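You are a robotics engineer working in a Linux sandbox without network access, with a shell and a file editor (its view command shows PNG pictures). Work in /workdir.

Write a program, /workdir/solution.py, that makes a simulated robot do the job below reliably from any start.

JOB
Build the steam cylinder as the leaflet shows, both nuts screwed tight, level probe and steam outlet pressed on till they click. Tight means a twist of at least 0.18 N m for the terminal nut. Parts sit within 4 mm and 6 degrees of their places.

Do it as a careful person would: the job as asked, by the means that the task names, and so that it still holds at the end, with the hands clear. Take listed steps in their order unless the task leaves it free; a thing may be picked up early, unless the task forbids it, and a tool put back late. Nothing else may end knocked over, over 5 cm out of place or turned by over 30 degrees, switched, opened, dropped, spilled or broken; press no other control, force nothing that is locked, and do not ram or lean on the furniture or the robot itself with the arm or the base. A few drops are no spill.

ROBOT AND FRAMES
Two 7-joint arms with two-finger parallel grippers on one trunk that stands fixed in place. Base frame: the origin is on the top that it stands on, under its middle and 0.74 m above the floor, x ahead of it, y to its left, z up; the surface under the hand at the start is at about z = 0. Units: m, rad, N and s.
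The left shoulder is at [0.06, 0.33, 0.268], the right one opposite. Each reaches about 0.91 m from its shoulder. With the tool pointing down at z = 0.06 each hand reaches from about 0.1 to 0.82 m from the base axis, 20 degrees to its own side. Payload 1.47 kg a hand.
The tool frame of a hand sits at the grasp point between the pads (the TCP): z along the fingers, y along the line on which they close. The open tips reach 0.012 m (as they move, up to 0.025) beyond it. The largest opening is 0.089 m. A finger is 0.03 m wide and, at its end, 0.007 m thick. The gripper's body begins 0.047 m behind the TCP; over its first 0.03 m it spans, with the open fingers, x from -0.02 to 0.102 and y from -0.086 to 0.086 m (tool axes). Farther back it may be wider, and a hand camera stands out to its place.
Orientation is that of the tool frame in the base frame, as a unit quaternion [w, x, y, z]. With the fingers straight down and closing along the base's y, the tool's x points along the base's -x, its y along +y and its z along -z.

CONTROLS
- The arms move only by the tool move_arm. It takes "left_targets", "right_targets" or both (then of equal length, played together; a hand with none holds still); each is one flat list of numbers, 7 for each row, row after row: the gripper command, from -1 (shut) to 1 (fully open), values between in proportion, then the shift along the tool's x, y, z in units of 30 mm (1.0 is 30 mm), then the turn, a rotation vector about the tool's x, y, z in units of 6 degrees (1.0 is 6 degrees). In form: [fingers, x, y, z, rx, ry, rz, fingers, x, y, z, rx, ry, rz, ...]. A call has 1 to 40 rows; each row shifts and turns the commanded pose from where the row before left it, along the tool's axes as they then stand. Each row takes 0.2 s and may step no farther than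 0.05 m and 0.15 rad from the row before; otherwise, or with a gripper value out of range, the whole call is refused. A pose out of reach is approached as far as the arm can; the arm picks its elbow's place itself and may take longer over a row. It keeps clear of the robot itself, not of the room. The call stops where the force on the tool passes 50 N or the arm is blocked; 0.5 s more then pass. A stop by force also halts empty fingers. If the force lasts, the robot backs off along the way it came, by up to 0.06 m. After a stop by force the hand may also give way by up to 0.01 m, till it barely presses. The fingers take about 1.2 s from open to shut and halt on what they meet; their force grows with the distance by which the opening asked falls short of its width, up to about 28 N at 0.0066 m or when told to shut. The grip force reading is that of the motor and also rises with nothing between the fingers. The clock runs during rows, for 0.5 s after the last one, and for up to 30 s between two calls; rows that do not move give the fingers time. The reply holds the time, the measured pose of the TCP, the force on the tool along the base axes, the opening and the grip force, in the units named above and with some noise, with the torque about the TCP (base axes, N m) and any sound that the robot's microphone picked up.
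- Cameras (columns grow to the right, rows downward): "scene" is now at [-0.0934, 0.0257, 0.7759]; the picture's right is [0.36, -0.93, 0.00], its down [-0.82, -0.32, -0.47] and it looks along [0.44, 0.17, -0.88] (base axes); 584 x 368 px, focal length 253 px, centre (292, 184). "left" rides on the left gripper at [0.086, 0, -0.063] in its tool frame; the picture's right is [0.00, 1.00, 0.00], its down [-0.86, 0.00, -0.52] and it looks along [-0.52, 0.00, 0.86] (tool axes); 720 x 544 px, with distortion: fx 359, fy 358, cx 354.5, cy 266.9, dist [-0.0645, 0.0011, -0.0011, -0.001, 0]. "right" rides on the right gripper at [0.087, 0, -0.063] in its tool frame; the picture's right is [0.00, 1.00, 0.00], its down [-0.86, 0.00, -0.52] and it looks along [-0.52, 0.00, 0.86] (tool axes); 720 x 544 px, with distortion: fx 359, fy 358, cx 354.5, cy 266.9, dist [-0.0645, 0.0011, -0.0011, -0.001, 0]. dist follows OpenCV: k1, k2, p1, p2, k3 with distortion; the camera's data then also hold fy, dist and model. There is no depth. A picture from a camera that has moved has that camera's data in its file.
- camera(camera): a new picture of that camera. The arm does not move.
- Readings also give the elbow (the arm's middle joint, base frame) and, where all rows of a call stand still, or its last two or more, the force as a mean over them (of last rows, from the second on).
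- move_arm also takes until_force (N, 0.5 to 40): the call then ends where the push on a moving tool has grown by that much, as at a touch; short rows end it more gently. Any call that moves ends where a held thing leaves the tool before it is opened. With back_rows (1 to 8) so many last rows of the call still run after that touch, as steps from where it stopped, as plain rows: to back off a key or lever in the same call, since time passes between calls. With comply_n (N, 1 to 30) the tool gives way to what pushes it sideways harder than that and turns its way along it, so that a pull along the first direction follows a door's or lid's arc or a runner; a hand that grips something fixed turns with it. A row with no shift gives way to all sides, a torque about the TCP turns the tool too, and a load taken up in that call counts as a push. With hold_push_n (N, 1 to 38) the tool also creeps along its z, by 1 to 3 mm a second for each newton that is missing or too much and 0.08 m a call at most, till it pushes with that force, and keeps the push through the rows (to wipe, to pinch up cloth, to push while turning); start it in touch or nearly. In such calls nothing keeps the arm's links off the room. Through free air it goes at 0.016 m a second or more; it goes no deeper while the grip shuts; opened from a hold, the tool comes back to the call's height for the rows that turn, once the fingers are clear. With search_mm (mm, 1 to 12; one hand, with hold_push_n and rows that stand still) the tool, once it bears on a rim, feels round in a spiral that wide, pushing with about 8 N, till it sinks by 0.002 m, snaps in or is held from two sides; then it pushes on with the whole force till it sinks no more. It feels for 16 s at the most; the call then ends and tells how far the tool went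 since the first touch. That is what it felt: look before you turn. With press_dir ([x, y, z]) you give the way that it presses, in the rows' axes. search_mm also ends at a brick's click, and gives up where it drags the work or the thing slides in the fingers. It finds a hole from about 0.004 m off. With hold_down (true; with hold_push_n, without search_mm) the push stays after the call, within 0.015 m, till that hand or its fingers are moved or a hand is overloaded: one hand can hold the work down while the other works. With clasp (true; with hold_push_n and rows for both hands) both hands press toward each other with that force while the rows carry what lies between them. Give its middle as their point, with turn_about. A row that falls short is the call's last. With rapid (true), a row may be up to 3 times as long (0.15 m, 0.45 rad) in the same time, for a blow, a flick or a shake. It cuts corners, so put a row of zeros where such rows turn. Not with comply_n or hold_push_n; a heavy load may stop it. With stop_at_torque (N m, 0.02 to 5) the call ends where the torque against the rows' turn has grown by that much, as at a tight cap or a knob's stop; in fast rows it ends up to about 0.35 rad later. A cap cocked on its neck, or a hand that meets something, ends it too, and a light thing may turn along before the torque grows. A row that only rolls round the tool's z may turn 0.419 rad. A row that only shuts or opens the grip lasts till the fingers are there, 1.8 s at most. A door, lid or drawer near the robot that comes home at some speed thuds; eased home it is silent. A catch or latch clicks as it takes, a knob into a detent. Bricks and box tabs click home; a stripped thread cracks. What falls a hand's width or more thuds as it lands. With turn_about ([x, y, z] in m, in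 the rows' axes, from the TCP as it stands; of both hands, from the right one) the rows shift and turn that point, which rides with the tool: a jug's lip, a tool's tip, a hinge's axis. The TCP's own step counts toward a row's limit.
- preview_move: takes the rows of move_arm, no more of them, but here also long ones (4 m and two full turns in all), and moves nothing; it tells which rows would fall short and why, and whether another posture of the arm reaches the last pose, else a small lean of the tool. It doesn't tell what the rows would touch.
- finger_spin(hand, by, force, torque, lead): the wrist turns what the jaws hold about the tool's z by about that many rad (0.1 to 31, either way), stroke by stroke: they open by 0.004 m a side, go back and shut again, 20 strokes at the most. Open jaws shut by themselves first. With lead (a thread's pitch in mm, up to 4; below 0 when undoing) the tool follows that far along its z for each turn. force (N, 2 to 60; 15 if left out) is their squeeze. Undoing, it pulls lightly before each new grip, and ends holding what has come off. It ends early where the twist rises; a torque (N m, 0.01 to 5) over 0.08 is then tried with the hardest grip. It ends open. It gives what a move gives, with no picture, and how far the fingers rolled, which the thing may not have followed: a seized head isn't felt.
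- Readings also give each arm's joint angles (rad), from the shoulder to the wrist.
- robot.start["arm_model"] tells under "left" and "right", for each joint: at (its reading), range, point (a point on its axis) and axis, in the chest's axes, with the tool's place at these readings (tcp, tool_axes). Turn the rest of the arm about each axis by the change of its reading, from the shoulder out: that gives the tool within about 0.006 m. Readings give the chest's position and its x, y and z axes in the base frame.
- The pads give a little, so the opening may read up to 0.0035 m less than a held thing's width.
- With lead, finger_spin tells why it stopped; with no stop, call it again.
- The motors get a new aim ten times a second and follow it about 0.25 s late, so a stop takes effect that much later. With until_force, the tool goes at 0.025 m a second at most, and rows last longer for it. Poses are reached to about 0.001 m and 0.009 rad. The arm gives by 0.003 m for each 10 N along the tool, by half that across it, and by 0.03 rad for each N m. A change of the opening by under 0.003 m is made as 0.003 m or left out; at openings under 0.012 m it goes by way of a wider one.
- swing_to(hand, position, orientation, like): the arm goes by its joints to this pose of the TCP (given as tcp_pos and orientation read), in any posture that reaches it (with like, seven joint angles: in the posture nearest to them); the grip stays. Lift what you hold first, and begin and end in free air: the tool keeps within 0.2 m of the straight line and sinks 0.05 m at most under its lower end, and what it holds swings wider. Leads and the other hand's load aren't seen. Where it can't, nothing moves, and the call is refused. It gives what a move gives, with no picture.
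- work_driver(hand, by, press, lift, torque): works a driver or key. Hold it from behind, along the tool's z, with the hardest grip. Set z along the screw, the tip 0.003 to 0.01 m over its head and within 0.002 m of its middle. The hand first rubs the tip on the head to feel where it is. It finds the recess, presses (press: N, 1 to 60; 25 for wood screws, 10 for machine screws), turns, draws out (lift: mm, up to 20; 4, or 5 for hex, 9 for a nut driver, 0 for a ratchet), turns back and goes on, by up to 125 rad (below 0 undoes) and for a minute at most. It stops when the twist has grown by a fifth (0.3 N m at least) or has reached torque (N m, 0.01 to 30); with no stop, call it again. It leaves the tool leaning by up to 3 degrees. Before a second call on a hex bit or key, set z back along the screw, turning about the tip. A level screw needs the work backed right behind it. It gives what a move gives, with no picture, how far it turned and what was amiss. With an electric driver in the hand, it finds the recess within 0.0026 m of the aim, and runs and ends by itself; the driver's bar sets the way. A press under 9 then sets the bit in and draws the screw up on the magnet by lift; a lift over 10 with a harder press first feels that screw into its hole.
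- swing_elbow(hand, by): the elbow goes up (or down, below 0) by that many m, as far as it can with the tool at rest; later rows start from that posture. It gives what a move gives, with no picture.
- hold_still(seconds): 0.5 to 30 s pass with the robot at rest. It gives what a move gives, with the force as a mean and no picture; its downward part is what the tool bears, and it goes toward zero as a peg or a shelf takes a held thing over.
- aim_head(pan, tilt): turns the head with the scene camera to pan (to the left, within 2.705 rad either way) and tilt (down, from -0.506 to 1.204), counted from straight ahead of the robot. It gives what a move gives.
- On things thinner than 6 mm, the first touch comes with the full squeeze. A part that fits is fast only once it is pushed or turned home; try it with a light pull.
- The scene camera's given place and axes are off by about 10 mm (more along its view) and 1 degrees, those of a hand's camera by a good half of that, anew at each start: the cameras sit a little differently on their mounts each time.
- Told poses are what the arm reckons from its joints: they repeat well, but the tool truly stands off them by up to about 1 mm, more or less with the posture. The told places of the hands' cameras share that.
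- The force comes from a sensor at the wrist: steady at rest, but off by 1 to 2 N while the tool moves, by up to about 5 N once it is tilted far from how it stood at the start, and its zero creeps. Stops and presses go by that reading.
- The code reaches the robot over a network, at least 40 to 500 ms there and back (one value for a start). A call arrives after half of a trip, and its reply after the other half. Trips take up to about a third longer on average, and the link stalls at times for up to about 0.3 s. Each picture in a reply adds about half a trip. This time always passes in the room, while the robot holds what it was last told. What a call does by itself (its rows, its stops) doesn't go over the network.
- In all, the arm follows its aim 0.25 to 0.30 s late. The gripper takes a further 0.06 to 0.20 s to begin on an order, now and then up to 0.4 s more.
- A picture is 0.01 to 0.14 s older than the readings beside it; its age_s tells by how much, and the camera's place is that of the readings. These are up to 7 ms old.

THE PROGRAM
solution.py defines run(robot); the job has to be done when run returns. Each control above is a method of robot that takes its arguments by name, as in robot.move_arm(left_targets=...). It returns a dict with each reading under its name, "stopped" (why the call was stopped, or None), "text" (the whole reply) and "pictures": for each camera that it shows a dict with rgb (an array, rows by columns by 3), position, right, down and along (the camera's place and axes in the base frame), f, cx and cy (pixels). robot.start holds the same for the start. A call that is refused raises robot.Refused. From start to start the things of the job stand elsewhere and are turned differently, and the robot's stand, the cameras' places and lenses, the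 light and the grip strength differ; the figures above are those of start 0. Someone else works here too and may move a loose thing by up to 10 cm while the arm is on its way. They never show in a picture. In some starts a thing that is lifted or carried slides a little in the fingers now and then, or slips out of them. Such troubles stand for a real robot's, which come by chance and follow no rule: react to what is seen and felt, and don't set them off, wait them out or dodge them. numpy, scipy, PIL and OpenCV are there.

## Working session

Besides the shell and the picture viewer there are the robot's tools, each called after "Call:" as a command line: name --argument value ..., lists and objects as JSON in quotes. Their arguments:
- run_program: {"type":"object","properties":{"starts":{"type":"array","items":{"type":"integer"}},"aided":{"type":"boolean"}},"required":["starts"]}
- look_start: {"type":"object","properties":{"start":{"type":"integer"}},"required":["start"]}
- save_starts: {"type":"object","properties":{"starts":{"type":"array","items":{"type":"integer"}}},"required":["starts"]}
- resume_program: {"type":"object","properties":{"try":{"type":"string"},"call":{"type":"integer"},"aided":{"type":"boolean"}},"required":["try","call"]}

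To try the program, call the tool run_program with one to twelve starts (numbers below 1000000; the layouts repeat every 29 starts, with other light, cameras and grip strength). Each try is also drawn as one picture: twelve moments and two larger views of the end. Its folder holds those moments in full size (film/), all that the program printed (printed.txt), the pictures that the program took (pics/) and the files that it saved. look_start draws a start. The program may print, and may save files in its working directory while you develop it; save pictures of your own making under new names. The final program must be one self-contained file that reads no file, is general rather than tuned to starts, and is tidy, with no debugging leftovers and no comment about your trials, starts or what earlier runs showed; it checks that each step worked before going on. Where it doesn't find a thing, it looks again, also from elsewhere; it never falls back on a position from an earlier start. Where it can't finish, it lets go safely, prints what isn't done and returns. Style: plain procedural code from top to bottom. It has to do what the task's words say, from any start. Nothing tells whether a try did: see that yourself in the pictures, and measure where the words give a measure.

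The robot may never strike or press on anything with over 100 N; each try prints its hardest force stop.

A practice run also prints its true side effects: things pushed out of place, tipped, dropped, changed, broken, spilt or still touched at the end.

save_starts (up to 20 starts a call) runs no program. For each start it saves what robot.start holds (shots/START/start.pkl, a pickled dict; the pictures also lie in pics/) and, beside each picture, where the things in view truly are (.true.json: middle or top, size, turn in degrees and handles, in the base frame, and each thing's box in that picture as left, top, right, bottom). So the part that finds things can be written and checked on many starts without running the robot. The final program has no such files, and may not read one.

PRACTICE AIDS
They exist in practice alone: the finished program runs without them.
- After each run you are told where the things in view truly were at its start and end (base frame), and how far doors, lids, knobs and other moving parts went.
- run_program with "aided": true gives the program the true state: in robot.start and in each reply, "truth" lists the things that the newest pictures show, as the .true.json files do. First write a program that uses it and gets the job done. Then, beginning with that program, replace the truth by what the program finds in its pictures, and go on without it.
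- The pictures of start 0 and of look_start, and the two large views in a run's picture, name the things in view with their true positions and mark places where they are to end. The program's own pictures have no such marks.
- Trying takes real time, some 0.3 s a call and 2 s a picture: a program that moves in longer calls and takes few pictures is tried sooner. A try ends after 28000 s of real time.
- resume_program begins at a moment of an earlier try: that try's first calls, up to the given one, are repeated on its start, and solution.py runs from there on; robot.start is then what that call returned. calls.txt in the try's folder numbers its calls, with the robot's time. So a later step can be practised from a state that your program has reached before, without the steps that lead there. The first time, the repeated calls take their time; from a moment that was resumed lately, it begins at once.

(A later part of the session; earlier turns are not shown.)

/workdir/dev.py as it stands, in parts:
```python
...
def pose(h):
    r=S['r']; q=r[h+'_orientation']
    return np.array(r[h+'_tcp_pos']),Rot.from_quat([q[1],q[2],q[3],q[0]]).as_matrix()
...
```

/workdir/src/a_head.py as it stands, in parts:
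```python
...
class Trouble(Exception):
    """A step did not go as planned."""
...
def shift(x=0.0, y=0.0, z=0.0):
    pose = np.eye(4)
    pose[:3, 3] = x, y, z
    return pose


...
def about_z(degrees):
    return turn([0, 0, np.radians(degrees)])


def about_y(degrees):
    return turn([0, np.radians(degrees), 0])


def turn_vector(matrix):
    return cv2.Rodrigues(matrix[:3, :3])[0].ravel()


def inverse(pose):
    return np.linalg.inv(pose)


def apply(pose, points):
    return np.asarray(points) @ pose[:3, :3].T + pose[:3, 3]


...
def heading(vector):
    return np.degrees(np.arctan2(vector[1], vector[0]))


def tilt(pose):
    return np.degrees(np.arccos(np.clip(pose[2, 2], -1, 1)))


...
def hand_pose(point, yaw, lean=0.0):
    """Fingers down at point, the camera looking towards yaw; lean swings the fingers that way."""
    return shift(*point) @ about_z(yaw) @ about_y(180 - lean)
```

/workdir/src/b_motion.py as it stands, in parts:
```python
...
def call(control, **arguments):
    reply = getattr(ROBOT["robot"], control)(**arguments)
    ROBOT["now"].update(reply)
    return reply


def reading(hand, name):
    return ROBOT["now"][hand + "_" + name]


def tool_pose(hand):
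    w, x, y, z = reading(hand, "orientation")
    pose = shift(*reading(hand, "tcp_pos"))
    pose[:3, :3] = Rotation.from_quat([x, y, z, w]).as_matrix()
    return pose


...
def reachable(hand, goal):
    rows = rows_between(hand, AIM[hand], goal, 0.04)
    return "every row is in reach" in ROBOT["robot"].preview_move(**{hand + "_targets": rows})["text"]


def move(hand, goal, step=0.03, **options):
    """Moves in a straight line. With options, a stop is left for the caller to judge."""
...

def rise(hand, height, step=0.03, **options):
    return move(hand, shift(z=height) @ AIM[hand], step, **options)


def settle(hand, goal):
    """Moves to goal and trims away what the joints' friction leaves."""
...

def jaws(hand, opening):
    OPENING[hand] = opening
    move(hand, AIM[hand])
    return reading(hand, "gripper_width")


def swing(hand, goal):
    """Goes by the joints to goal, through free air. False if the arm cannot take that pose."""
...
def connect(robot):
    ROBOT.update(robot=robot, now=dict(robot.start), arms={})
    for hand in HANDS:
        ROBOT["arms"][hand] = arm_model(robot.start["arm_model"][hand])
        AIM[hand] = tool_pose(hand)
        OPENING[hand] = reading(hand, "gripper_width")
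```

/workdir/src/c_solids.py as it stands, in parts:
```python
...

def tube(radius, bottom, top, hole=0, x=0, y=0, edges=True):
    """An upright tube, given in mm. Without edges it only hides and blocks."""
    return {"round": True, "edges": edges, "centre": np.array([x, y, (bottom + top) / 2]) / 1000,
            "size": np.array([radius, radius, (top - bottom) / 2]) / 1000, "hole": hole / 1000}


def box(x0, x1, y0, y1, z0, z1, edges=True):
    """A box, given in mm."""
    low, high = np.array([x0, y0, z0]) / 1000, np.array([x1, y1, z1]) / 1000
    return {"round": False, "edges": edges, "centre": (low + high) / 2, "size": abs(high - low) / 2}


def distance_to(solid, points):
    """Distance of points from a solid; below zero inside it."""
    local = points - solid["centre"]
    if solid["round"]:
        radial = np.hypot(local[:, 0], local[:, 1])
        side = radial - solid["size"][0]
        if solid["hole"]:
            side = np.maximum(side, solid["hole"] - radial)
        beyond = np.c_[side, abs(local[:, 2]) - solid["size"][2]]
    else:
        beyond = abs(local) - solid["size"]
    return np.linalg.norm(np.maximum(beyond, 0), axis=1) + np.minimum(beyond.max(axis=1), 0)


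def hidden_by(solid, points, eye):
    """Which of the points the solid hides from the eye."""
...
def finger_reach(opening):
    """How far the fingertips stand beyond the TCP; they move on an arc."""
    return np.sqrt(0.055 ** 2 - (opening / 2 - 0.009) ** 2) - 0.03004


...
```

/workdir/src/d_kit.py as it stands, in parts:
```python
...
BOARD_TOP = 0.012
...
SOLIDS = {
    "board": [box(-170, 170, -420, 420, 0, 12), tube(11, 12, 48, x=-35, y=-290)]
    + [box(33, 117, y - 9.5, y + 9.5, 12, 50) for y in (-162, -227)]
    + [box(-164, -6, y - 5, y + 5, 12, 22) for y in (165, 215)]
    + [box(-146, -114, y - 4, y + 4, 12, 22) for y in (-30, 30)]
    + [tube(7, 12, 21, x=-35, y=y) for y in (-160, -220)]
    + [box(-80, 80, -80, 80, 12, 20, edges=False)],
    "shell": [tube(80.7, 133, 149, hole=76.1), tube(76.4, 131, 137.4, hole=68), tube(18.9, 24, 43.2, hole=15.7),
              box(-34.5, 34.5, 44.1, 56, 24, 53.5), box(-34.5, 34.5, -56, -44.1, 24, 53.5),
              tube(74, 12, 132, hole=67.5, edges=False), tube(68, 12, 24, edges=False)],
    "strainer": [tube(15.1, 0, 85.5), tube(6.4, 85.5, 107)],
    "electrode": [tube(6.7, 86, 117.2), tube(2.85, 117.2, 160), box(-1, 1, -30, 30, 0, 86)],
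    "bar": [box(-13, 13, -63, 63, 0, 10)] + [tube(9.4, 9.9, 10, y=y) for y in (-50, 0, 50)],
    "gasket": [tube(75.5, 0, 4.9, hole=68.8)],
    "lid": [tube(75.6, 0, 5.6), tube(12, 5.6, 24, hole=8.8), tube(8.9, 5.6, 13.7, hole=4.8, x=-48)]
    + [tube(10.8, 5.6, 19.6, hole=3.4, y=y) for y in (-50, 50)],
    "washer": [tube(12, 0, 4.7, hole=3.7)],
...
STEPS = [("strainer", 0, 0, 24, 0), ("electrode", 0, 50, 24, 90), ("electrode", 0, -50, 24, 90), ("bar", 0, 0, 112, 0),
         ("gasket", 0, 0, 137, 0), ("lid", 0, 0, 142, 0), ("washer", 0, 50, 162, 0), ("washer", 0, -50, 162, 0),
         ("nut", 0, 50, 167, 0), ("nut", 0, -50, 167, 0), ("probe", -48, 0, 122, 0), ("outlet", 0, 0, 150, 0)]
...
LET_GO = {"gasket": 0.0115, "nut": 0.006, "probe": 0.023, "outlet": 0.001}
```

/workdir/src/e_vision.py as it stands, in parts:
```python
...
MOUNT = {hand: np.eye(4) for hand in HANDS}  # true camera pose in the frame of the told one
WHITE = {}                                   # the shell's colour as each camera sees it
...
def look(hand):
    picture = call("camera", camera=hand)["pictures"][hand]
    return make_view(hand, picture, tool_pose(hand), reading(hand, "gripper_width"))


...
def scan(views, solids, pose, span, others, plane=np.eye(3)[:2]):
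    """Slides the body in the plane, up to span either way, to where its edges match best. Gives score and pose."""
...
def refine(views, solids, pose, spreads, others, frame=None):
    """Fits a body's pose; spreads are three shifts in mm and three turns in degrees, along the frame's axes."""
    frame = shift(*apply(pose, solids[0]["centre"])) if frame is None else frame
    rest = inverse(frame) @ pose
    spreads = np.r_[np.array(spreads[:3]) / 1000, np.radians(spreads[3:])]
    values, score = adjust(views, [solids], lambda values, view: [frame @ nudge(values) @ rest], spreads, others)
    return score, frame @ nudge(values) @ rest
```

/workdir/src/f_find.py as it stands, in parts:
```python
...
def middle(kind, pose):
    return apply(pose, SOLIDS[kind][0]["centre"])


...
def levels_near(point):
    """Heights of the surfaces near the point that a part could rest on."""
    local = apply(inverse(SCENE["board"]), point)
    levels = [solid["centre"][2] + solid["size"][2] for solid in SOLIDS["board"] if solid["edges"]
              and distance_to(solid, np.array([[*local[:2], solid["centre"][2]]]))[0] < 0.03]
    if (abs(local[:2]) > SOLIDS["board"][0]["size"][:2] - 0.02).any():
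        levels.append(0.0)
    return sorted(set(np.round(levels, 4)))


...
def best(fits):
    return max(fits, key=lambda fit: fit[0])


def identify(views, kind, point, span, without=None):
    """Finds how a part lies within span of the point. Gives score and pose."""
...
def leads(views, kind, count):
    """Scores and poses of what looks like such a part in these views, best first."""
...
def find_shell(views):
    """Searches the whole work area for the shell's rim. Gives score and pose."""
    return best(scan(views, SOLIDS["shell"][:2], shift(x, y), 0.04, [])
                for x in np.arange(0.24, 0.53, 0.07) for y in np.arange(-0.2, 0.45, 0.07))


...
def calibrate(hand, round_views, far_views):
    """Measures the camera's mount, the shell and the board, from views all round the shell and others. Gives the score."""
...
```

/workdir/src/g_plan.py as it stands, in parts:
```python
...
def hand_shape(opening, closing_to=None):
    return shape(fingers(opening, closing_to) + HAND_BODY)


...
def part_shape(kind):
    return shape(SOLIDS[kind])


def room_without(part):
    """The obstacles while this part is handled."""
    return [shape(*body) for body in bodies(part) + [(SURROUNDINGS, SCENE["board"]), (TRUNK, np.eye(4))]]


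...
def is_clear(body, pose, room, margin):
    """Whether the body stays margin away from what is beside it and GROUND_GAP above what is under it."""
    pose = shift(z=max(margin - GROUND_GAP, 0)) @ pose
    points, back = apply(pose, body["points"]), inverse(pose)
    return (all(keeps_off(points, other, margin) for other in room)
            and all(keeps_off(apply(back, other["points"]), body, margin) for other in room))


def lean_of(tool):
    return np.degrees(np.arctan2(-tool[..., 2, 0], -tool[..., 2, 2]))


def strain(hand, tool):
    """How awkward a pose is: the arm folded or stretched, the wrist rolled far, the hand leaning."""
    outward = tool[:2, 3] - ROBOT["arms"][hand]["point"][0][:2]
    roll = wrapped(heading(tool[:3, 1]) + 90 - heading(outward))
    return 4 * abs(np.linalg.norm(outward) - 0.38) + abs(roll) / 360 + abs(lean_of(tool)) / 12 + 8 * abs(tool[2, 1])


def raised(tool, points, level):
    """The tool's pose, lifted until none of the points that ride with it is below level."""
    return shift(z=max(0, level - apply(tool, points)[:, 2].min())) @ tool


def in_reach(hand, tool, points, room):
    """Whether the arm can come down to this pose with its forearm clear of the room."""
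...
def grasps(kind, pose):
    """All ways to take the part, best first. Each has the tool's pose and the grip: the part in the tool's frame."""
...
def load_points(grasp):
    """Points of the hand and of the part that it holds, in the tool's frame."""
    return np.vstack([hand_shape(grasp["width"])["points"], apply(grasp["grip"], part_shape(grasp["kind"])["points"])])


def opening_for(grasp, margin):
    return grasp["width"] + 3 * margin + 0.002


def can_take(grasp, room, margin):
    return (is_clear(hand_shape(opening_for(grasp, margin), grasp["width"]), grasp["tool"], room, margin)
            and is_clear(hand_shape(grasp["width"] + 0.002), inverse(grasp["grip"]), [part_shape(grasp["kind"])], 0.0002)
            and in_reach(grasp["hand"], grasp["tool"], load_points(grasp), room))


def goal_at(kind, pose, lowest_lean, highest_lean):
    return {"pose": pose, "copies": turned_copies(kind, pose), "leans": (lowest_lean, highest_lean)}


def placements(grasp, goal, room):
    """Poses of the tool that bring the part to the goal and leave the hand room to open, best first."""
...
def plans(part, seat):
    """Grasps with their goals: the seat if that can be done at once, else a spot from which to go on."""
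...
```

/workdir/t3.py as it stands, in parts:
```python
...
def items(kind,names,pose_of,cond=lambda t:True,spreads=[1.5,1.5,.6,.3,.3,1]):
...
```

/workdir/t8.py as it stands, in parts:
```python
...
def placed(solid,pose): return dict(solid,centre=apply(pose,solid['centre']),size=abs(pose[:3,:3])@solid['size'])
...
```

```bash
cd /workdir; python3 - <<'EOF'
import re
p='src/c_solids.py'; s=open(p).read()
s=s.replace('''def tube(radius, bottom, top, hole=0, x=0, y=0, edges=True):''','''def tube(radius, bottom, top, hole=0, x=0, y=0, edges=True, name=None):''')
s=s.replace('''return {"round": True, "edges": edges, "centre"''','''return {"round": True, "edges": edges, "name": name, "centre"''')
s=s.replace('''def box(x0, x1, y0, y1, z0, z1, edges=True):''','''def box(x0, x1, y0, y1, z0, z1, edges=True, name=None):''')
s=s.replace('''return {"round": False, "edges": edges, "centre"''','''return {"round": False, "edges": edges, "name": name, "centre"''')
s=s.replace('''def distance_to(solid, points):''','''def placed(solid, pose):
    """The solid moved to a pose that is upright and turned by a multiple of a right angle."""
    return dict(solid, centre=apply(pose, solid["centre"]), size=abs(pose[:3, :3]).round() @ solid["size"])


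def top_of(solid):
    return solid["centre"][2] + solid["size"][2]


def distance_to(solid, points):''')
open(p,'w').write(s)
p='src/d_kit.py'; s=open(p).read()
s=s.replace('''    "shell": [tube(80.7, 133, 149, hole=76.1), tube(76.4, 131, 137.4, hole=68), tube(18.9, 24, 43.2, hole=15.7),
              box(-34.5, 34.5, 44.1, 56, 24, 53.5), box(-34.5, 34.5, -56, -44.1, 24, 53.5),''','''    "shell": [tube(80.7, 133, 149, hole=76.1, name="rim"), tube(76.4, 131, 137.4, hole=68),
              tube(18.9, 24, 43.2, hole=15.7, name="socket"),
              box(-34.5, 34.5, 44.1, 56, 24, 53.5, name="slot"), box(-34.5, 34.5, -56, -44.1, 24, 53.5, name="slot"),''')
s=s.replace('tube(6.4, 85.5, 107)]','tube(6.4, 85.5, 107, name="peg")]')
s=s.replace('"electrode": [tube(6.7, 86, 117.2), tube(2.85, 117.2, 160), box(-1, 1, -30, 30, 0, 86)],','"electrode": [tube(6.7, 86, 117.2, name="collar"), tube(2.85, 117.2, 160, name="stud"), box(-1, 1, -30, 30, 0, 86)],')
s=s.replace('''    "lid": [tube(75.6, 0, 5.6), tube(12, 5.6, 24, hole=8.8), tube(8.9, 5.6, 13.7, hole=4.8, x=-48)]
''','''    "lid": [tube(75.6, 0, 5.6), tube(12, 5.6, 24, hole=8.8, name="boss"), tube(8.9, 5.6, 13.7, hole=4.8, x=-48, name="boss")]
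''')
s+='''
# What a part has to find on its way down, from the top.
GUIDES = {"strainer": ("socket",), "electrode": ("slot",), "bar": ("stud", "collar", "peg"), "gasket": ("rim",),
          "lid": ("stud", "rim"), "washer": ("stud",), "nut": ("stud",), "probe": ("boss",), "outlet": ("boss",)}
'''
open(p,'w').write(s)
p='src/f_find.py'; s=open(p).read()
s=s.replace('''levels = [solid["centre"][2] + solid["size"][2] for solid in''','''levels = [top_of(solid) for solid in''')
open(p,'w').write(s)
EOF
sed -i '/^def placed/d' t8h.py; sed -n 1,12p t8.py; cat runs/017_start30/solution.py | head -50; cat runs/017_start30/printed.txt | tail -20
```

```text
exec(open('off.py').read())
from tab import load
st=pickle.load(open('shots/0/start.pkl','rb'))
class R: start=st
connect(R)
NAMES={'strainer':'tall strainer','electrode':'electrode','bar':'spacer bar','gasket':'rim gasket','lid':'cylinder lid','washer':'sealing washer','nut':'terminal nut','probe':'level probe','outlet':'steam outlet'}
def true_pose(kind,t,flip=0):
    tl=t['tilt']
    if kind=='electrode' and tl<20: R=about_z(t['yaw'])
    elif kind=='nut' and 20<tl<160: R=about_z(180 if tl<80 else flip)@about_y(tl)
    elif 20<tl<160: R=about_z(t['yaw']+90+flip)@about_y(tl)
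    else: R=about_z(t['yaw']+90)@about_y(tl)
for f in ('src/a_head.py','src/b_motion.py','devk.py'): exec(open('/workdir/'+f).read())
PARK={'left':(.3,.55,.33),'right':(.3,-.52,.33)}
def go(h,p,yaw,lean=0,tag='swing'):
    ok=swing(h,hand_pose(p,yaw,lean))
    if not ok: log('refused',h,r1(p),yaw,lean,posture(h,hand_pose(p,yaw,lean)) is not None)
    return ok
ALL={}
def shot(h,name):
    r=ROBOT['robot'].camera(camera=h)
    pickle.dump(dict(pic=r['pictures'][h],hand=h,tool=tool_pose(h),w=reading(h,'gripper_width'),truth=r.get('truth')),open(name+'.pkl','wb'))
    for t in r['truth']: ALL[(t['name'],tuple(np.round(t['centre'],2)))]=t
def of(n): return [np.array(t['centre']) for k,t in ALL.items() if n in k[0]]
def close(h,c,z,name,n=2):
    k=0
    for yaw in (180,90,-90,0):
        if k>=n: break
        if posture(h,hand_pose([c[0],c[1],z],yaw)) is None or not go(h,[c[0],c[1],.28],yaw): continue
        g=hand_pose([c[0],c[1],z],yaw)
        if not reachable(h,g): log('no reach',name,h,yaw); continue
        move(h,g); shot(h,'%s_%d'%(name,k)); k+=1; move(h,hand_pose([c[0],c[1],.28],yaw))
    return k
def run(robot):
    connect(robot); L,R=HANDS
    go(R,PARK[R],180)
    for k,y in enumerate((.26,.12)): go(L,[.36,y,.31],0,-20); shot(L,'sv%d'%k)
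    s=of('shell')[0]
    for k,yaw in enumerate((0,90,180,270)): go(L,[s[0],s[1],.27],yaw); shot(L,'calL%d'%k)
    close(L,of('lid')[0],.16,'lid',1); close(L,of('gasket')[0]+[.05,.05,0],.16,'gasket',1)
    go(L,PARK[L],180)
    for k,y in enumerate((-.22,-.04)): go(R,[.36,y,.31],0,-20); shot(R,'sv%d'%(k+2))
    for k,yaw in enumerate((0,-90,180,90)): go(R,[s[0],s[1],.27],yaw); shot(R,'calR%d'%k)
    close(R,of('bar')[0]+[0,-.04,0],.18,'bar',1); close(R,of('electrode')[0],.22,'electrode',1); close(R,of('washer')[0],.15,'washer',1); close(R,of('strainer')[0],.2,'strainer',1)
    todo=[]
    for n in ('nut','probe','outlet'):
        for i,c in enumerate(of(n)):
            z=.15 if np.linalg.norm((c-s)[:2])>.15 else .18
            if not close(R,c,z,n+str(i)): todo.append((c,z,n+str(i)))
    go(R,PARK[R],180)
    for t in todo: close(L,*t)
    pickle.dump(list(ALL.values()),open('all.pkl','wb'))
```

```bash
cd /workdir; python3 - <<'EOF'
p='src/b_motion.py'; s=open(p).read()
old=s[s.index('def rise('):s.index('def jaws(')]
new='''def settle(hand, goal, tip=(0, 0, 0)):
    """Trims away what the joints' friction leaves between the tool's point tip and its place at goal."""
    for _ in range(3):
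        error = apply(goal, tip) - apply(tool_pose(hand), tip)
        if np.linalg.norm(error[:2]) < 0.0003:
            break
        move(hand, shift(*(0.7 * error[:2])) @ AIM[hand])


'''
s=s.replace(old,new)
open(p,'w').write(s)
p='src/e_vision.py'; s=open(p).read()
s+='''

def follow(views, solids, pose, span, spreads, others):
    """Finds a body that has shifted sideways by up to span. Gives score and pose."""
    return refine(views, solids, scan(views, solids, pose, span, others)[1], spreads, others)
'''
open(p,'w').write(s)
EOF
cat > src/h_move.py <<'EOF'


# ---------------------------------------------------------------- getting about

PARKING = {"left": hand_pose((0.3, 0.55, 0.33), 180), "right": hand_pose((0.3, -0.52, 0.33), 180)}
HELD = {}  # the grasp by which a hand holds a part


def riding(hand):
    """Points of the hand and of what it holds, in the tool's frame."""
    return load_points(HELD[hand]) if hand in HELD else hand_shape(0.018)["points"]


def has_hold(hand, grasp):
    return abs(reading(hand, "gripper_width") - grasp["width"]) < 0.0035


def creep(hand, goal, force=8, step=0.005):
    """Moves slowly and stops at a touch. True if the way was free."""
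    stopped = move(hand, goal, step, until_force=force)["stopped"]
    if hand in HELD and not has_hold(hand, HELD[hand]):
        raise Trouble("the %s has slipped" % HELD[hand]["kind"])
    return not stopped


def glide(hand, goal, force=8):
    """Moves slowly along a way that should be free."""
    if not creep(hand, goal, force):
        raise Trouble("the %s hand met something on its way" % hand)


def lift_clear(hand):
    """Rises until the hand and its load are above everything on the board."""
    for level in TRAVEL_LEVELS:
        top = raised(AIM[hand], riding(hand), level)
        if top[2, 3] < AIM[hand][2, 3] + 0.002:
            return
        if reachable(hand, top):
            glide(hand, top, 15)
            return
    raise Trouble("the %s hand cannot rise" % hand)


def park(hand):
    if not np.allclose(AIM[hand], PARKING[hand]):
        lift_clear(hand)
        if not swing(hand, PARKING[hand]):
            raise Trouble("the %s hand cannot get out of the way" % hand)


def is_near(pose, other, distance, degrees):
    return (np.linalg.norm(pose[:3, 3] - other[:3, 3]) < distance
            and np.linalg.norm(turn_vector(inverse(pose) @ other)) < np.radians(degrees))


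def approach(hand, goal, opening):
    """Brings the hand to goal from above, with this opening. False if the arm cannot get there."""
    if not is_near(shift(z=goal[2, 3] - AIM[hand][2, 3]) @ AIM[hand], goal, 0.008, 4):
        lift_clear(hand)
        park(HANDS[1 - HANDS.index(hand)])
        if not any(swing(hand, raised(goal, riding(hand), level)) for level in TRAVEL_LEVELS):
            return False
    if not reachable(hand, goal):
        return False
    if opening != OPENING[hand]:
        jaws(hand, opening)
    glide(hand, goal)
    return True


# ---------------------------------------------------------------- looking round

CAMERA = (0.086, 0, -0.063)  # in the tool's frame
OVERVIEW_LINES = {"left": (0.26, 0.12), "right": (-0.22, -0.04)}
OVERVIEWS = ((0.36, 0, -20), (0.28, 180, -10), (0.4, 90, -10))  # x, yaw and lean of the hand, one for each round
SEARCH_ORDER = ("electrode", "strainer", "lid", "gasket", "bar", "outlet", "probe", "washer", "nut")
SURE, PLAUSIBLE = 0.36, 0.2  # scores


def views_from(hand, tools):
    return [look(hand) for tool in tools if approach(hand, tool, FULL_OPENING)]


def overview(hand, x, yaw, lean):
    return views_from(hand, [hand_pose((x, y, 0.31), yaw, lean) for y in OVERVIEW_LINES[hand]])


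def views_round_shell(hand):
    place = SCENE["shell"][:2, 3]
    outward = heading(place - ROBOT["arms"][hand]["point"][0][:2])
    return views_from(hand, [hand_pose((*place, 0.28), outward + roll, 0) for roll in (45, 135, 225, 315)])


def get_bearings():
    """Finds the shell and the board, and measures how both cameras sit. Gives the views of the board."""
    BUILT[:] = [dict(solid) for solid in SOLIDS["shell"]]
    for viewpoint in OVERVIEWS:
        views = []
        for hand in HANDS:
            far_views = overview(hand, *viewpoint)
            MOUNT[hand] = np.eye(4)
            if not views:
                _, SCENE["shell"] = find_shell(far_views)
            round_views = views_round_shell(hand)
            if len(round_views) < 3 or calibrate(hand, round_views, far_views) < SURE:
                break
            views += far_views
        else:
            return views
    raise Trouble("the cylinder shell was not found")


def close_views(point, without=None):
    """Two views of the point from near by and from different sides, as far as the arms allow."""
    room, views = room_without(without), []
    options = [(hand, hand_pose(point, yaw, lean) @ shift(z=-distance), distance)
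               for hand, yaw, lean, distance in product(HANDS, range(0, 360, 45), (0, -20), (0.12, 0.2, 0.28))]
    for hand, tool, _ in sorted(options, key=lambda option: strain(*option[:2]) + 15 * option[2]):
        if views and (hand != views[0]["hand"] or tool[:3, 1] @ views[0]["tool"][:3, 1] > 0.2):
            continue
        hidden = any(hidden_by(solid, apply(inverse(pose), [point]), apply(inverse(pose) @ tool, CAMERA))[0]
                     for solids, pose in bodies(without) for solid in solids)
        opened = hand_shape(FULL_OPENING)
        if not hidden and is_clear(opened, shift(z=-0.02) @ tool, room, 0.012) and in_reach(hand, tool, opened["points"], room):
            views += views_from(hand, [tool])
            if len(views) == 2:
                break
    return views


def inspect(part):
    """Looks closely at a part and notes how it lies. False if it is not there."""
    point = middle(part["kind"], part["pose"])
    score, pose = identify(close_views(point, part), part["kind"], point, 0.014, part)
    if score > PLAUSIBLE:
        part["pose"] = pose
    return score > PLAUSIBLE


def take_stock(kinds, views=None):
    """Finds where these parts lie, looking again from elsewhere for any that is missing."""
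    LOOSE.clear()
    for viewpoint in OVERVIEWS:
        views = views or [view for hand in HANDS for view in overview(hand, *viewpoint)]
        for kind in SEARCH_ORDER:
            missing = kinds.count(kind) - sum(part["kind"] == kind for part in LOOSE)
            for score, pose in leads(views, kind, missing) if missing else ():
                part = {"kind": kind, "pose": pose}
                if missing and is_new(part) and (score > SURE or inspect(part)) and is_new(part):
                    LOOSE.append(part)
                    missing -= 1
        if len(LOOSE) == len(kinds):
            break
        views = None


def is_new(part):
    """Whether no known part already lies there."""
    return all(np.linalg.norm(middle(part["kind"], part["pose"]) - middle(other["kind"], other["pose"])) > 0.014 for other in LOOSE)


def review_cylinder(views, others):
    """Measures anew where the cylinder stands and how its studs lean."""
    _, SCENE["shell"] = refine(views, BUILT, SCENE["shell"], (1, 1, 0.5, 0.01, 0.01, 0.5), others, SCENE["shell"])
    for pin in BUILT:
        if pin["name"] in ("stud", "collar", "peg"):
            rest = [solid for solid in BUILT if solid is not pin]
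            score, pose = follow(views, [pin], SCENE["shell"], 0.006, (1, 1, 0.01, 0.01, 0.01, 0.01), others + [(rest, SCENE["shell"])])
            if score > PLAUSIBLE:
                pin["centre"] = apply(inverse(SCENE["shell"]) @ pose, pin["centre"])
EOF
cat > src/i_handle.py <<'EOF'


# ---------------------------------------------------------------- handling a part

def come_down_on(part, grasp):
    """Brings the open fingers round the part, after a last look. False if the arm cannot get there."""
    hand, kind = grasp["hand"], part["kind"]
    if not approach(hand, shift(z=0.045) @ grasp["tool"], grasp["opening"]) or not reachable(hand, grasp["tool"]):
        return False
    score, pose = follow([look(hand)], SOLIDS[kind], part["pose"], 0.005, (1.5, 1.5, 0.3, 0.1, 0.1, 1), bodies(part))
    if score < 0.6 * PLAUSIBLE:
        raise Trouble("the %s is no longer where it was" % kind)
    tool = shift(*(middle(kind, pose) - middle(kind, part["pose"]))[:2]) @ grasp["tool"]
    glide(hand, shift(z=0.035) @ tool)
    creep(hand, tool, 4, 0.003)
    if AIM[hand][2, 3] > tool[2, 3] + 0.003:
        raise Trouble("the fingers met something on their way to the %s" % kind)
    settle(hand, tool)
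    return True


def pick(part, grasp):
    """Takes the part. False if the arm cannot get there."""
    hand = grasp["hand"]
    if not come_down_on(part, grasp):
        return False
    jaws(hand, 0)
    if not has_hold(hand, grasp):
        jaws(hand, grasp["opening"])
        raise Trouble("the fingers missed the %s" % part["kind"])
    HELD[hand] = grasp
    LOOSE[:] = [other for other in LOOSE if other is not part]
    return True


def measure_grip(view, grasp):
    """How the part sits in the fingers: it may have slid along the pads or swung between them."""
    solids, pad = SOLIDS[grasp["kind"]], view["tool"] @ grasp["pad"]
    plane, rest = view["tool"][:3, [0, 2]].T, inverse(grasp["pad"]) @ grasp["grip"]
    for span, swings in ((0.005, (0, -3, 3)), (0.014, range(-45, 46, 3))):
        rough = sorted((scan([view], solids, pad @ about_y(angle) @ rest, span, [], plane) for angle in swings), key=lambda fit: -fit[0])
        score, pose = best(refine([view], solids, pose, (1.5, 0.4, 1.5, 1, 3, 2), [], pad) for _, pose in rough[:3])
        if score > SURE:
            break
    if score < 0.6 * PLAUSIBLE:
        raise Trouble("the %s cannot be made out in the fingers" % grasp["kind"])
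    return inverse(view["tool"]) @ pose


def present(hand, goal, height):
    """Brings the held part this high above the goal. Gives the view from there and the tool's pose at the goal."""
    grasp, room = HELD[hand], room_without(None)
    for _ in range(3):
        tool = next((tool for tool in islice(placements(grasp, goal, room), 8)
                     if approach(hand, shift(z=height) @ tool, 0) and reachable(hand, tool)), None)
        if tool is None:
            break
        view, expected = look(hand), grasp["grip"]
        grasp["grip"] = measure_grip(view, grasp)
        corrected = tool @ expected @ inverse(grasp["grip"])
        if is_near(tool, corrected, 0.004, 4):
            return view, corrected
    raise Trouble("the %s cannot be brought to its place in this grip" % grasp["kind"])


def release(hand):
    jaws(hand, HELD.pop(hand)["width"] + 0.007)
    lift_clear(hand)


def lay_down(hand, spot):
    """Lays the held part on the board. Gives it as a loose part."""
    _, tool = present(hand, spot, 0.03)
    glide(hand, shift(z=0.015) @ tool)
    creep(hand, shift(z=-0.002) @ tool, 3, 0.002)
    part = {"kind": HELD[hand]["kind"], "pose": spot["pose"]}
    LOOSE.insert(0, part)
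    release(hand)
    return part


def let_go():
    """Sets down on a free spot whatever is still between the fingers, and lifts the hands clear."""
    for hand in list(HELD):
        grasp = HELD[hand]
        grasp["width"] = jaws(hand, 0)
        if grasp["width"] < 0.002:
            del HELD[hand]
            continue
        room, opened = room_without(None), hand_shape(grasp["width"] + 0.007)
        for spot, turned in product(SPOTS, TURNS[::3]):
            tool = turned @ AIM[hand]
            tool = shift(*(apply(SCENE["board"], [*spot, -1]) - middle(grasp["kind"], tool @ grasp["grip"]))) @ tool
            tool = raised(tool, riding(hand), BOARD_TOP + 0.003)
            if (is_clear(opened, tool, room, ROOMY) and is_clear(part_shape(grasp["kind"]), tool @ grasp["grip"], room, ROOMY)
                    and in_reach(hand, tool, riding(hand), room) and approach(hand, shift(z=0.06) @ tool, 0)):
                creep(hand, shift(z=-0.02) @ tool, 3, 0.003)
                release(hand)
                break
    for hand in HANDS:
        lift_clear(hand)
EOF
cat > src/j_build.py <<'EOF'


# ---------------------------------------------------------------- the steps of the leaflet

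def place_of(step):
    """The part's pose in the cylinder's frame."""
    return shift(*np.array(step[1:4]) / 1000) @ about_z(step[4])


def seat_of(step):
    """The goal at which the part is let go."""
    lean = 36 if step[0] in ("electrode", "probe", "outlet") else 8
    return goal_at(step[0], SCENE["shell"] @ shift(z=LET_GO.get(step[0], 0)) @ place_of(step), -lean, lean)


def gates(step):
    """Where the part's bottom has to be when it meets each of its guides, in the base frame."""
    reach = 0.06 if step[0] in ("bar", "lid") else 0.01
    for name in GUIDES[step[0]]:
        guides = [solid for solid in BUILT if solid["name"] == name
                  and np.linalg.norm((solid["centre"] - place_of(step)[:3, 3])[:2]) < reach]
        yield apply(SCENE["shell"], [*np.mean([solid["centre"][:2] for solid in guides], axis=0), top_of(guides[0])])


def feel_for_hole(hand):
    down = AIM[hand][:3, :3].T @ -UP
    move(hand, AIM[hand], hold_push_n=8, search_mm=4, press_dir=down.tolist())


def sink(hand, level):
    """Lowers the tool to this level, feeling for the way in where the part catches. True if it gets there."""
    for second_go in (False, True):
        if second_go:
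            feel_for_hole(hand)
        creep(hand, shift(z=min(0, level - 0.002 - AIM[hand][2, 3])) @ AIM[hand], 5, 0.002)
        if tool_pose(hand)[2, 3] < level + 0.002:
            return True
    return False


def insert(hand, step):
    """Lowers the held part into its seat and lets it go."""
    for _ in range(3):
        seat, before = seat_of(step), SCENE["shell"]
        view, tool = present(hand, seat, next(gates(step))[2] - seat["pose"][2, 3] + 0.022)
        grip = HELD[hand]["grip"]
        review_cylinder([view], [(SOLIDS[step[0]], view["tool"] @ grip)])
        tool = SCENE["shell"] @ inverse(before) @ tool
        tools = [shift(*(gate + 0.003 * UP - (tool @ grip)[:3, 3])) @ tool for gate in gates(step)]
        for above, below in zip(tools, tools[1:] + [tool]):
            if above is tools[0]:
                glide(hand, above)
                settle(hand, above, grip[:3, 3])
            elif not creep(hand, shift(*(above[:2, 3] - last[:2, 3])) @ AIM[hand], 10):
                break
            last = above
            if not sink(hand, below[2, 3] + (0.002 if below is not tool else 0)):
                break
        else:
            release(hand)
            return
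        glide(hand, shift(z=tools[0][2, 3] + 0.01 - AIM[hand][2, 3]) @ AIM[hand], 15)
    raise Trouble("the %s does not go into its place" % step[0])


def find_seated(step, raised_by):
    """Checks that the part sits in its place, this much above its final height. Gives it with its measured pose."""
    kind = step[0]
    expected = shift(z=raised_by) @ place_of(step)
    views = close_views(apply(SCENE["shell"] @ expected, UP * max(map(top_of, SOLIDS[kind])) + 0.002 * UP))
    score, pose = follow(views, SOLIDS[kind], SCENE["shell"] @ expected, 0.005, (1.5, 1.5, 1.5, 2, 2, 2), bodies())
    if score < PLAUSIBLE:
        raise Trouble("the %s is not in its place" % kind)
    return {"kind": kind, "pose": pose}, views


def note_built(step, pose, views):
    for solid in SOLIDS[step[0]]:
        BUILT.append(dict(placed(solid, place_of(step)), edges=solid["round"]))
    review_cylinder(views, [])


def tighten(nut):
    """Runs the nut down its stud until it takes the torque."""
    room = room_without(None)
    upright = dict(nut, pose=shift(*nut["pose"][:3, 3]))
    for grasp in grasps("nut", upright["pose"]):
        if abs(lean_of(grasp["tool"])) < 1 and can_take(grasp, room, ROOMY):
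            if come_down_on(upright, dict(grasp, opening=opening_for(grasp, ROOMY))):
                break
    else:
        raise Trouble("no hand can turn the nut")
    hand = grasp["hand"]
    for _ in range(6):
        reply = call("finger_spin", hand=hand, by=18, force=15, torque=TIGHT_TORQUE, lead=1.0)
        AIM[hand], OPENING[hand] = tool_pose(hand), reading(hand, "gripper_width")
        if reply["stopped"]:
            break
    jaws(hand, opening_for(grasp, ROOMY))
    lift_clear(hand)
    if "torque" not in (reply["stopped"] or ""):
        raise Trouble("the nut did not get tight")


def press_home(part):
    """Presses on the part's top with the shut fingers until it clicks."""
    kind, room = part["kind"], room_without(None)
    top = UP * max(map(top_of, SOLIDS[kind]))
    options = [(hand, hand_pose(apply(part["pose"], top) + finger_reach(0) * UP, yaw)) for hand in HANDS for yaw in range(0, 360, 45)]
    for hand, tool in sorted(options, key=lambda option: strain(*option)):
        if (is_clear(hand_shape(0), shift(z=-LET_GO[kind]) @ tool, room, TIGHT) and in_reach(hand, tool, riding(hand), room)
                and approach(hand, shift(z=0.03) @ tool, 0)):
            break
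    else:
        raise Trouble("no hand can press the %s" % kind)
    glide(hand, shift(z=0.008) @ tool)
    settle(hand, tool)
    free = np.array(reading(hand, "wrist_force"))
    creep(hand, shift(z=-0.03) @ AIM[hand], 4, 0.002)
    clicked, force = False, np.zeros(3)
    for _ in range(40):
        reply = move(hand, shift(*(0.00015 * force[:2]), -0.0025) @ AIM[hand], stop_at_torque=5)
        clicked, force = "heard" in reply["text"], reading(hand, "wrist_force") - free
        if clicked or reply["stopped"] or force[2] > 46:
            break
    move(hand, shift(z=0.02) @ tool_pose(hand), 0.005)
    lift_clear(hand)
    if not clicked:
        raise Trouble("the %s did not click" % kind)


def bring_to_seat(step):
    """Takes a part of the step's kind to its seat, laying it down on the way where it needs another grip."""
    kind = step[0]
    part = min((part for part in LOOSE if part["kind"] == kind), key=lambda part: tilt(part["pose"]), default=None)
    for _ in range(6):
        if part is None or not inspect(part):
            raise Trouble("the %s was not found" % kind)
        seat = seat_of(step)
        grasp, goal = next((plan for plan in islice(plans(part, seat), 15) if pick(part, plan[0])), (None, None))
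        if goal is seat:
            insert(grasp["hand"], step)
            return
        if goal is None:
            break
        part = lay_down(grasp["hand"], goal)
    raise Trouble("no way was found to grip the %s" % kind)


def do_step(step):
    kind = step[0]
    bring_to_seat(step)
    part, views = find_seated(step, LET_GO[kind] if kind in ("nut", "probe", "outlet") else 0)
    if kind in ("nut", "probe", "outlet"):
        (tighten if kind == "nut" else press_home)(part)
        part, views = find_seated(step, 0)
    note_built(step, part["pose"], views)


def run(robot):
    connect(robot)
    kinds, done = [step[0] for step in STEPS], 0
    try:
        take_stock(kinds, get_bearings())
        setbacks = 0
        while done < len(STEPS):
            try:
                do_step(STEPS[done])
                done, setbacks = done + 1, 0
            except Trouble as trouble:
                setbacks += 1
                if setbacks > 3:
                    raise
                print("Trying again:", trouble)
                let_go()
                take_stock(kinds[done:])
    except Trouble as trouble:
        print("Stopped:", trouble)
        let_go()
    for hand in HANDS:
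        park(hand)
    print("Not done: " + ", ".join(kinds[done:]) if kinds[done:] else "The steam cylinder is built.")
EOF
cat >> src/d_kit.py <<'EOF'

TIGHT_TORQUE = 0.25
EOF
cat > devk.py <<'EOF'
# dev logging wrapped round the solution's functions
import pickle, builtins, time, traceback
def log(*a): builtins.print(*a,file=open('log.txt','a'))
def r1(v,k=1000): return np.round(np.array(v)*k,1).tolist()
def now(): return '%6.1f %4.0f #%d'%(ROBOT['now']['time_s'],time.process_time(),NCALL[0])
NCALL=[0]; TRUTH={}; NPIC=[0]
HH={'strainer':108,'electrode':160,'bar':10,'gasket':5,'lid':24,'washer':5,'nut':14,'probe':56,'outlet':46}
def compare(kind,pose):
    c=apply(pose,[0,0,HH[kind]/2000]); ts=[t for t in TRUTH.get('last',[]) if kind in t['name']]
    o='%s %s t%.1f h%.0f'%(kind,r1(c),tilt(pose),heading(pose[:3,2] if 20<tilt(pose)<160 else pose[:3,0]))
    if not ts: return o
    t=min(ts,key=lambda t:np.linalg.norm(c-t['centre']))
    return o+' ERR %s true t%d y%d'%(r1(c-t['centre']),t['tilt'],t['yaw'])
def wrap(name,after=None,before=None):
    f=globals()[name]
    def g(*a,**k):
        if before: before(*a,**k)
        r=f(*a,**k)
        if after: after(r,*a,**k)
        return r
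    globals()[name]=g
def a_call(r,control,**k):
    NCALL[0]+=1
    if r.get('truth') and r.get('pictures'): TRUTH['last']=r['truth']
    h=k.get('hand') or k.get('camera') or ('left' if 'left_targets' in k else 'right')
    t=[l for l in r['text'].split('\n') if l.strip() and not l.startswith(('left_','right_','chest','head','time_s','left joints','right joints'))]
    t=' | '.join(t).replace('the force on the tool changed by as much as was asked; the commanded pose now lies on the row\'s line, as far along as the tool got','TOUCH')
    if control=='camera': builtins.print(now(),'camera',h,file=open('calls.log','a')); return
    line=(now(),control[:5],h[0],{a:b for a,b in k.items() if a in('until_force','hold_push_n','search_mm')} or '','p',r1(r[h+'_tcp_pos']),'y%.0f l%.0f'%(heading(tool_pose(h)[:3,1])-90,lean_of(tool_pose(h))),'q',np.round(np.degrees(r[h+'_joint angles'])).astype(int).tolist(),'F',r[h+'_wrist_force'],'w',r[h+'_gripper_width'],t[:300])
    builtins.print(*line,file=open('calls.log','a'))
    if 'hold_push_n' in k or 'heard' in t or control=='finger_spin' or (r['stopped'] and 'TOUCH' not in t): log('   ',*line)
wrap('call',a_call)
def a_look(v,hand):
    v['n']=NPIC[0]=NPIC[0]+1
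    if SAVE: pickle.dump(dict(pic=v['lens'],hand=hand,tool=v['tool'],w=v['opening'],truth=TRUTH.get('last'),state=(MOUNT,WHITE,SCENE,BUILT,LOOSE,HELD)),open('v%03d.pkl'%v['n'],'wb'))
wrap('look',a_look)
def vs(views): return 'v'+','.join(str(v['n']) for v in views)
wrap('calibrate',lambda r,h,a,b:log(now(),'cal',h,'%.2f'%r,r1(SCENE['shell'][:3,3]),'%.1f'%heading(SCENE['shell'][:3,0]),r1(MOUNT[h][:3,3])))
wrap('take_stock',lambda r,k,v=None:log(now(),'stock',len(LOOSE),'of',len(k),' '.join('%s%s t%.0f'%(p['kind'][0],np.round(middle(p['kind'],p['pose'])[:2]*1000).astype(int).tolist(),tilt(p['pose'])) for p in LOOSE)))
LEAD=[0]
wrap('leads',lambda r,v,k,c:(LEAD.__setitem__(0,0),(len(r)<c or r[c-1][0]<SURE) and log(now(),'  leads',k,['%.2f %s'%(s,r1(middle(k,p))) for s,p in r])),lambda *a:LEAD.__setitem__(0,1))
wrap('identify',lambda r,v,k,*a:LEAD[0] or log(now(),'  identify',vs(v),'%.2f'%r[0],compare(k,r[1]) if r[1] is not None else None))
def kind_of(solids): return next((k for k in HH if SOLIDS[k] is solids),None)
wrap('follow',lambda r,v,s,p,*a:kind_of(s) and log(now(),'  follow',vs(v),'%.2f'%r[0],'d',r1(middle(kind_of(s),r[1])-middle(kind_of(s),p)),compare(kind_of(s),r[1])))
wrap('come_down_on',lambda r,p,g:r or log(now(),'  UNREACHABLE'),lambda p,g:log(now(),'  grasp',g['hand'],'y%.0f l%.0f'%(heading(g['tool'][:3,1])-90,lean_of(g['tool'])),r1(g['tool'][:3,3]),'w',g['width'],'open %.4f'%g['opening'],'pad',r1(g['pad'][:3,3])))
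BEST=[0]
wrap('best',lambda r,f:BEST.__setitem__(0,r[0]))
def a_grip(r,v,g):
    d=inverse(g['pad'])@r@inverse(g['grip'])@g['pad']
    log(now(),'  grip',vs([v]),'%.2f'%BEST[0],'d',r1(d[:3,3]),r1(turn_vector(d),57.3),'w',v['opening'],compare(g['kind'],v['tool']@r))
wrap('measure_grip',a_grip)
wrap('review_cylinder',lambda r,v,o:log(now(),'  review',vs(v),r1(SCENE['shell'][:3,3]),'%.1f'%heading(SCENE['shell'][:3,0]),' '.join(s['name'][0]+str(r1(s['centre'][:2])) for s in BUILT if s['name'] in('stud','collar','peg')),[t['centre'] for t in TRUTH.get('last',[]) if 'shell' in t['name']]))
wrap('sink',lambda r,h,l:log(now(),'  sink',r,'dz %.1f'%((tool_pose(h)[2,3]-l)*1000),'F',reading(h,'wrist_force')))
wrap('lay_down',None,lambda h,s:log(now(),'  lay down at',r1(s['pose'][:3,3]),'t%.0f'%tilt(s['pose'])))
def b_step(step):
    pickle.dump((MOUNT,WHITE,SCENE,BUILT,LOOSE,AIM,OPENING),open('state%02d.pkl'%STEPS.index(step),'wb')); log(now(),'STEP',STEPS.index(step),step[0])
wrap('do_step',None,b_step)
def print(*a): log(now(),'PRINT',*a); builtins.print(*a)
run0=run
def run(robot):
    try: run0(robot)
    except BaseException: log(traceback.format_exc()); raise
EOF
cat > solution.py <<'EOF'
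import glob
SAVE=True
for f in sorted(glob.glob('/workdir/src/*.py'))+['/workdir/devk.py']: exec(compile(open(f).read(),f,'exec'))
EOF
python3 -c "exec(open('solution.py').read())"
```

```text
(no output)
```

Call:
run_program --starts '[0,2]' --aided true

```text
start 0: the program crashed; ended at 677 s after 331 calls; force stops 0; side effects: none; picture: runs/019_start0/film.png
truly, at the start (base frame, m): tall strainer middle [0.457, -0.158, 0.066], turned 125.0 degrees; electrode middle [0.43, 0.018, 0.092], turned -90.0 degrees; electrode middle [0.43, -0.047, 0.092], turned -90.0 degrees; spacer bar middle [0.225, 0.18, 0.027], turned -90.0 degrees; rim gasket middle [0.27, 0.37, 0.025], turned -90.0 degrees; cylinder lid middle [0.44, 0.37, 0.024], turned -90.0 degrees; sealing washer middle [0.32, 0.02, 0.024], turned -90.0 degrees; sealing washer middle [0.32, -0.04, 0.024], turned -90.0 degrees; terminal nut middle [0.197, 0.081, 0.019], turned -178.0 degrees; terminal nut middle [0.278, -0.028, 0.019], turned -131.0 degrees; level probe middle [0.197, -0.082, 0.02], turned 41.0 degrees; steam outlet middle [0.209, -0.143, 0.027], turned 124.0 degrees; cylinder shell middle [0.355, 0.18, 0.081], turned -90.0 degrees; cylinder kit board middle [0.355, 0.18, 0.024], turned -90.0 degrees; blue work t-shirt middle [0.358, -0.358, 0.048], its own corners (two of the hem, then the upper outer ends) [[0.349, -0.265, 0.009], [0.377, -0.369, 0.006], [0.228, -0.278, 0.016], [0.417, -0.289, 0.005]], the middle of its top edge [0.325, -0.467, 0.009], 12% lying open; cylinder leaflet middle [0.642, 0.385, 0.133], turned -90.0 degrees
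truly, at the end (base frame, m): tall strainer middle [0.356, 0.18, 0.078], turned 155.0 degrees; electrode middle [0.356, 0.23, 0.104], turned -90.0 degrees; electrode middle [0.356, 0.13, 0.104], turned -90.0 degrees; spacer bar middle [0.357, 0.18, 0.117], turned 90.0 degrees; rim gasket middle [0.27, 0.37, 0.025], turned -90.0 degrees; cylinder lid middle [0.44, 0.37, 0.024], turned -90.0 degrees; sealing washer middle [0.32, 0.02, 0.024], turned -90.0 degrees; sealing washer middle [0.32, -0.04, 0.024], turned -90.0 degrees; terminal nut middle [0.197, 0.081, 0.019], turned -178.0 degrees; terminal nut middle [0.278, -0.028, 0.019], turned -131.0 degrees; level probe middle [0.197, -0.082, 0.02], turned 47.0 degrees; steam outlet middle [0.209, -0.143, 0.027], turned 124.0 degrees; cylinder shell middle [0.356, 0.179, 0.081], turned -90.0 degrees; cylinder kit board middle [0.355, 0.18, 0.024], turned -90.0 degrees; red lead middle [0.381, 0.65, 0.003]; yellow lead middle [0.381, 0.698, 0.003]
Traceback (most recent call last):
  File "/workdir/devk.py", line 61, in run
    try: run0(robot)
         ~~~~^^^^^^^
  File "/workdir/src/j_build.py", line 168, in run
    do_step(STEPS[done])
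    ~~~~~~~^^^^^^^^^^^^^
  File "/workdir/devk.py", line 18, in g
    r=f(*a,**k)
  File "/workdir/src/j_build.py", line 153, in do_step
    part, views = find_seated(step, LET_GO[kind] if kind in ("nut", "probe", "outlet") else 0)
                  ~~~~~~~~~~~^^^^^^^^^^^^^^^^^^^^^^^^^^^^^^^^^^^^^^^^^^^^^^^^^^^^^^^^^^^^^^^^^
  File "/workdir/src/j_build.py", line 71, in find_seated
    score, pose = follow(views, SOLIDS[kind], SCENE["shell"] @ expected, 0.005, (1.5, 1.5, 1.5, 2, 2, 2), bodies())
                  ~~~~~~^^^^^^^^^^^^^^^^^^^^^^^^^^^^^^^^^^^^^^^^^^^^^^^^^^^^^^^^^^^^^^^^^^^^^^^^^^^^^^^^^^^^^^^^^^^
  File "/workdir/devk.py", line 18, in g
    r=f(*a,**k)
  File "/workdir/src/e_vision.py", line 169, in follow
    return refine(views, solids, scan(views, solids, pose, span, others)[1], spreads, others)
                                 ~~~~^^^^^^^^^^^^^^^^^^^^^^^^^^^^^^^^^^^
  File "/workdir/src/e_vision.py", line 91, in scan
    nearest = min(np.linalg.norm(camera_pose(view)[:3, 3] - pose[:3, 3]) for view in views)
ValueError: min() iterable argument is empty

start 2: the program ran to its end; ended at 993 s after 618 calls; force stops 0; side effects: none; picture: runs/019_start2/film.png
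truly, at the start (base frame, m): tall strainer middle [0.397, -0.123, 0.066], turned -64.0 degrees; electrode middle [0.43, 0.018, 0.092], turned -90.0 degrees; electrode middle [0.43, -0.047, 0.092], turned -90.0 degrees; spacer bar middle [0.225, 0.18, 0.027], turned -90.0 degrees; rim gasket middle [0.27, 0.37, 0.025], turned -90.0 degrees; cylinder lid middle [0.44, 0.37, 0.024], turned -90.0 degrees; sealing washer middle [0.32, 0.02, 0.024], turned -90.0 degrees; sealing washer middle [0.32, -0.04, 0.024], turned -90.0 degrees; terminal nut middle [0.217, -0.179, 0.019], turned -109.0 degrees; terminal nut middle [0.187, 0.075, 0.019], turned -145.0 degrees; level probe middle [0.201, -0.062, 0.02], turned -38.0 degrees; steam outlet middle [0.224, -0.014, 0.027], turned -84.0 degrees; cylinder shell middle [0.355, 0.18, 0.081], turned -90.0 degrees; cylinder kit board middle [0.355, 0.18, 0.024], turned -90.0 degrees; cylinder leaflet middle [0.642, 0.383, 0.133], turned -89.0 degrees; blue work t-shirt middle [0.358, -0.358, 0.048], its own corners (two of the hem, then the upper outer ends) [[0.349, -0.265, 0.009], [0.377, -0.369, 0.006], [0.228, -0.278, 0.016], [0.417, -0.289, 0.005]], the middle of its top edge [0.325, -0.467, 0.009], 12% lying open
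truly, at the end (base frame, m): tall strainer middle [0.355, 0.181, 0.078], turned -33.0 degrees; electrode middle [0.443, -0.097, 0.032], turned -90.0 degrees; electrode middle [0.355, 0.23, 0.104], turned 90.0 degrees; spacer bar middle [0.225, 0.18, 0.027], turned -90.0 degrees; rim gasket middle [0.27, 0.37, 0.025], turned -90.0 degrees; cylinder lid middle [0.44, 0.37, 0.024], turned -90.0 degrees; sealing washer middle [0.32, 0.02, 0.024], turned -90.0 degrees; sealing washer middle [0.32, -0.04, 0.024], turned -90.0 degrees; terminal nut middle [0.217, -0.179, 0.019], turned -109.0 degrees; terminal nut middle [0.187, 0.075, 0.019], turned -145.0 degrees; level probe middle [0.201, -0.062, 0.02], turned -38.0 degrees; steam outlet middle [0.224, -0.014, 0.027], turned -84.0 degrees; blue work t-shirt middle [0.358, -0.358, 0.048], its own corners (two of the hem, then the upper outer ends) [[0.349, -0.265, 0.009], [0.377, -0.369, 0.006], [0.228, -0.278, 0.016], [0.417, -0.289, 0.005]], the middle of its top edge [0.325, -0.467, 0.009], 12% lying open; white laundry tote middle [0.335, -0.366, 0.038], turned -180.0 degrees; red lead middle [0.381, 0.65, 0.003]; yellow lead middle [0.381, 0.698, 0.003]
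Trying again: the electrode cannot be brought to its place in this grip
Trying again: the electrode was not found
Trying again: the electrode was not found
Stopped: the electrode was not found
Not done: electrode, bar, gasket, lid, washer, washer, nut, nut, probe, outlet
```

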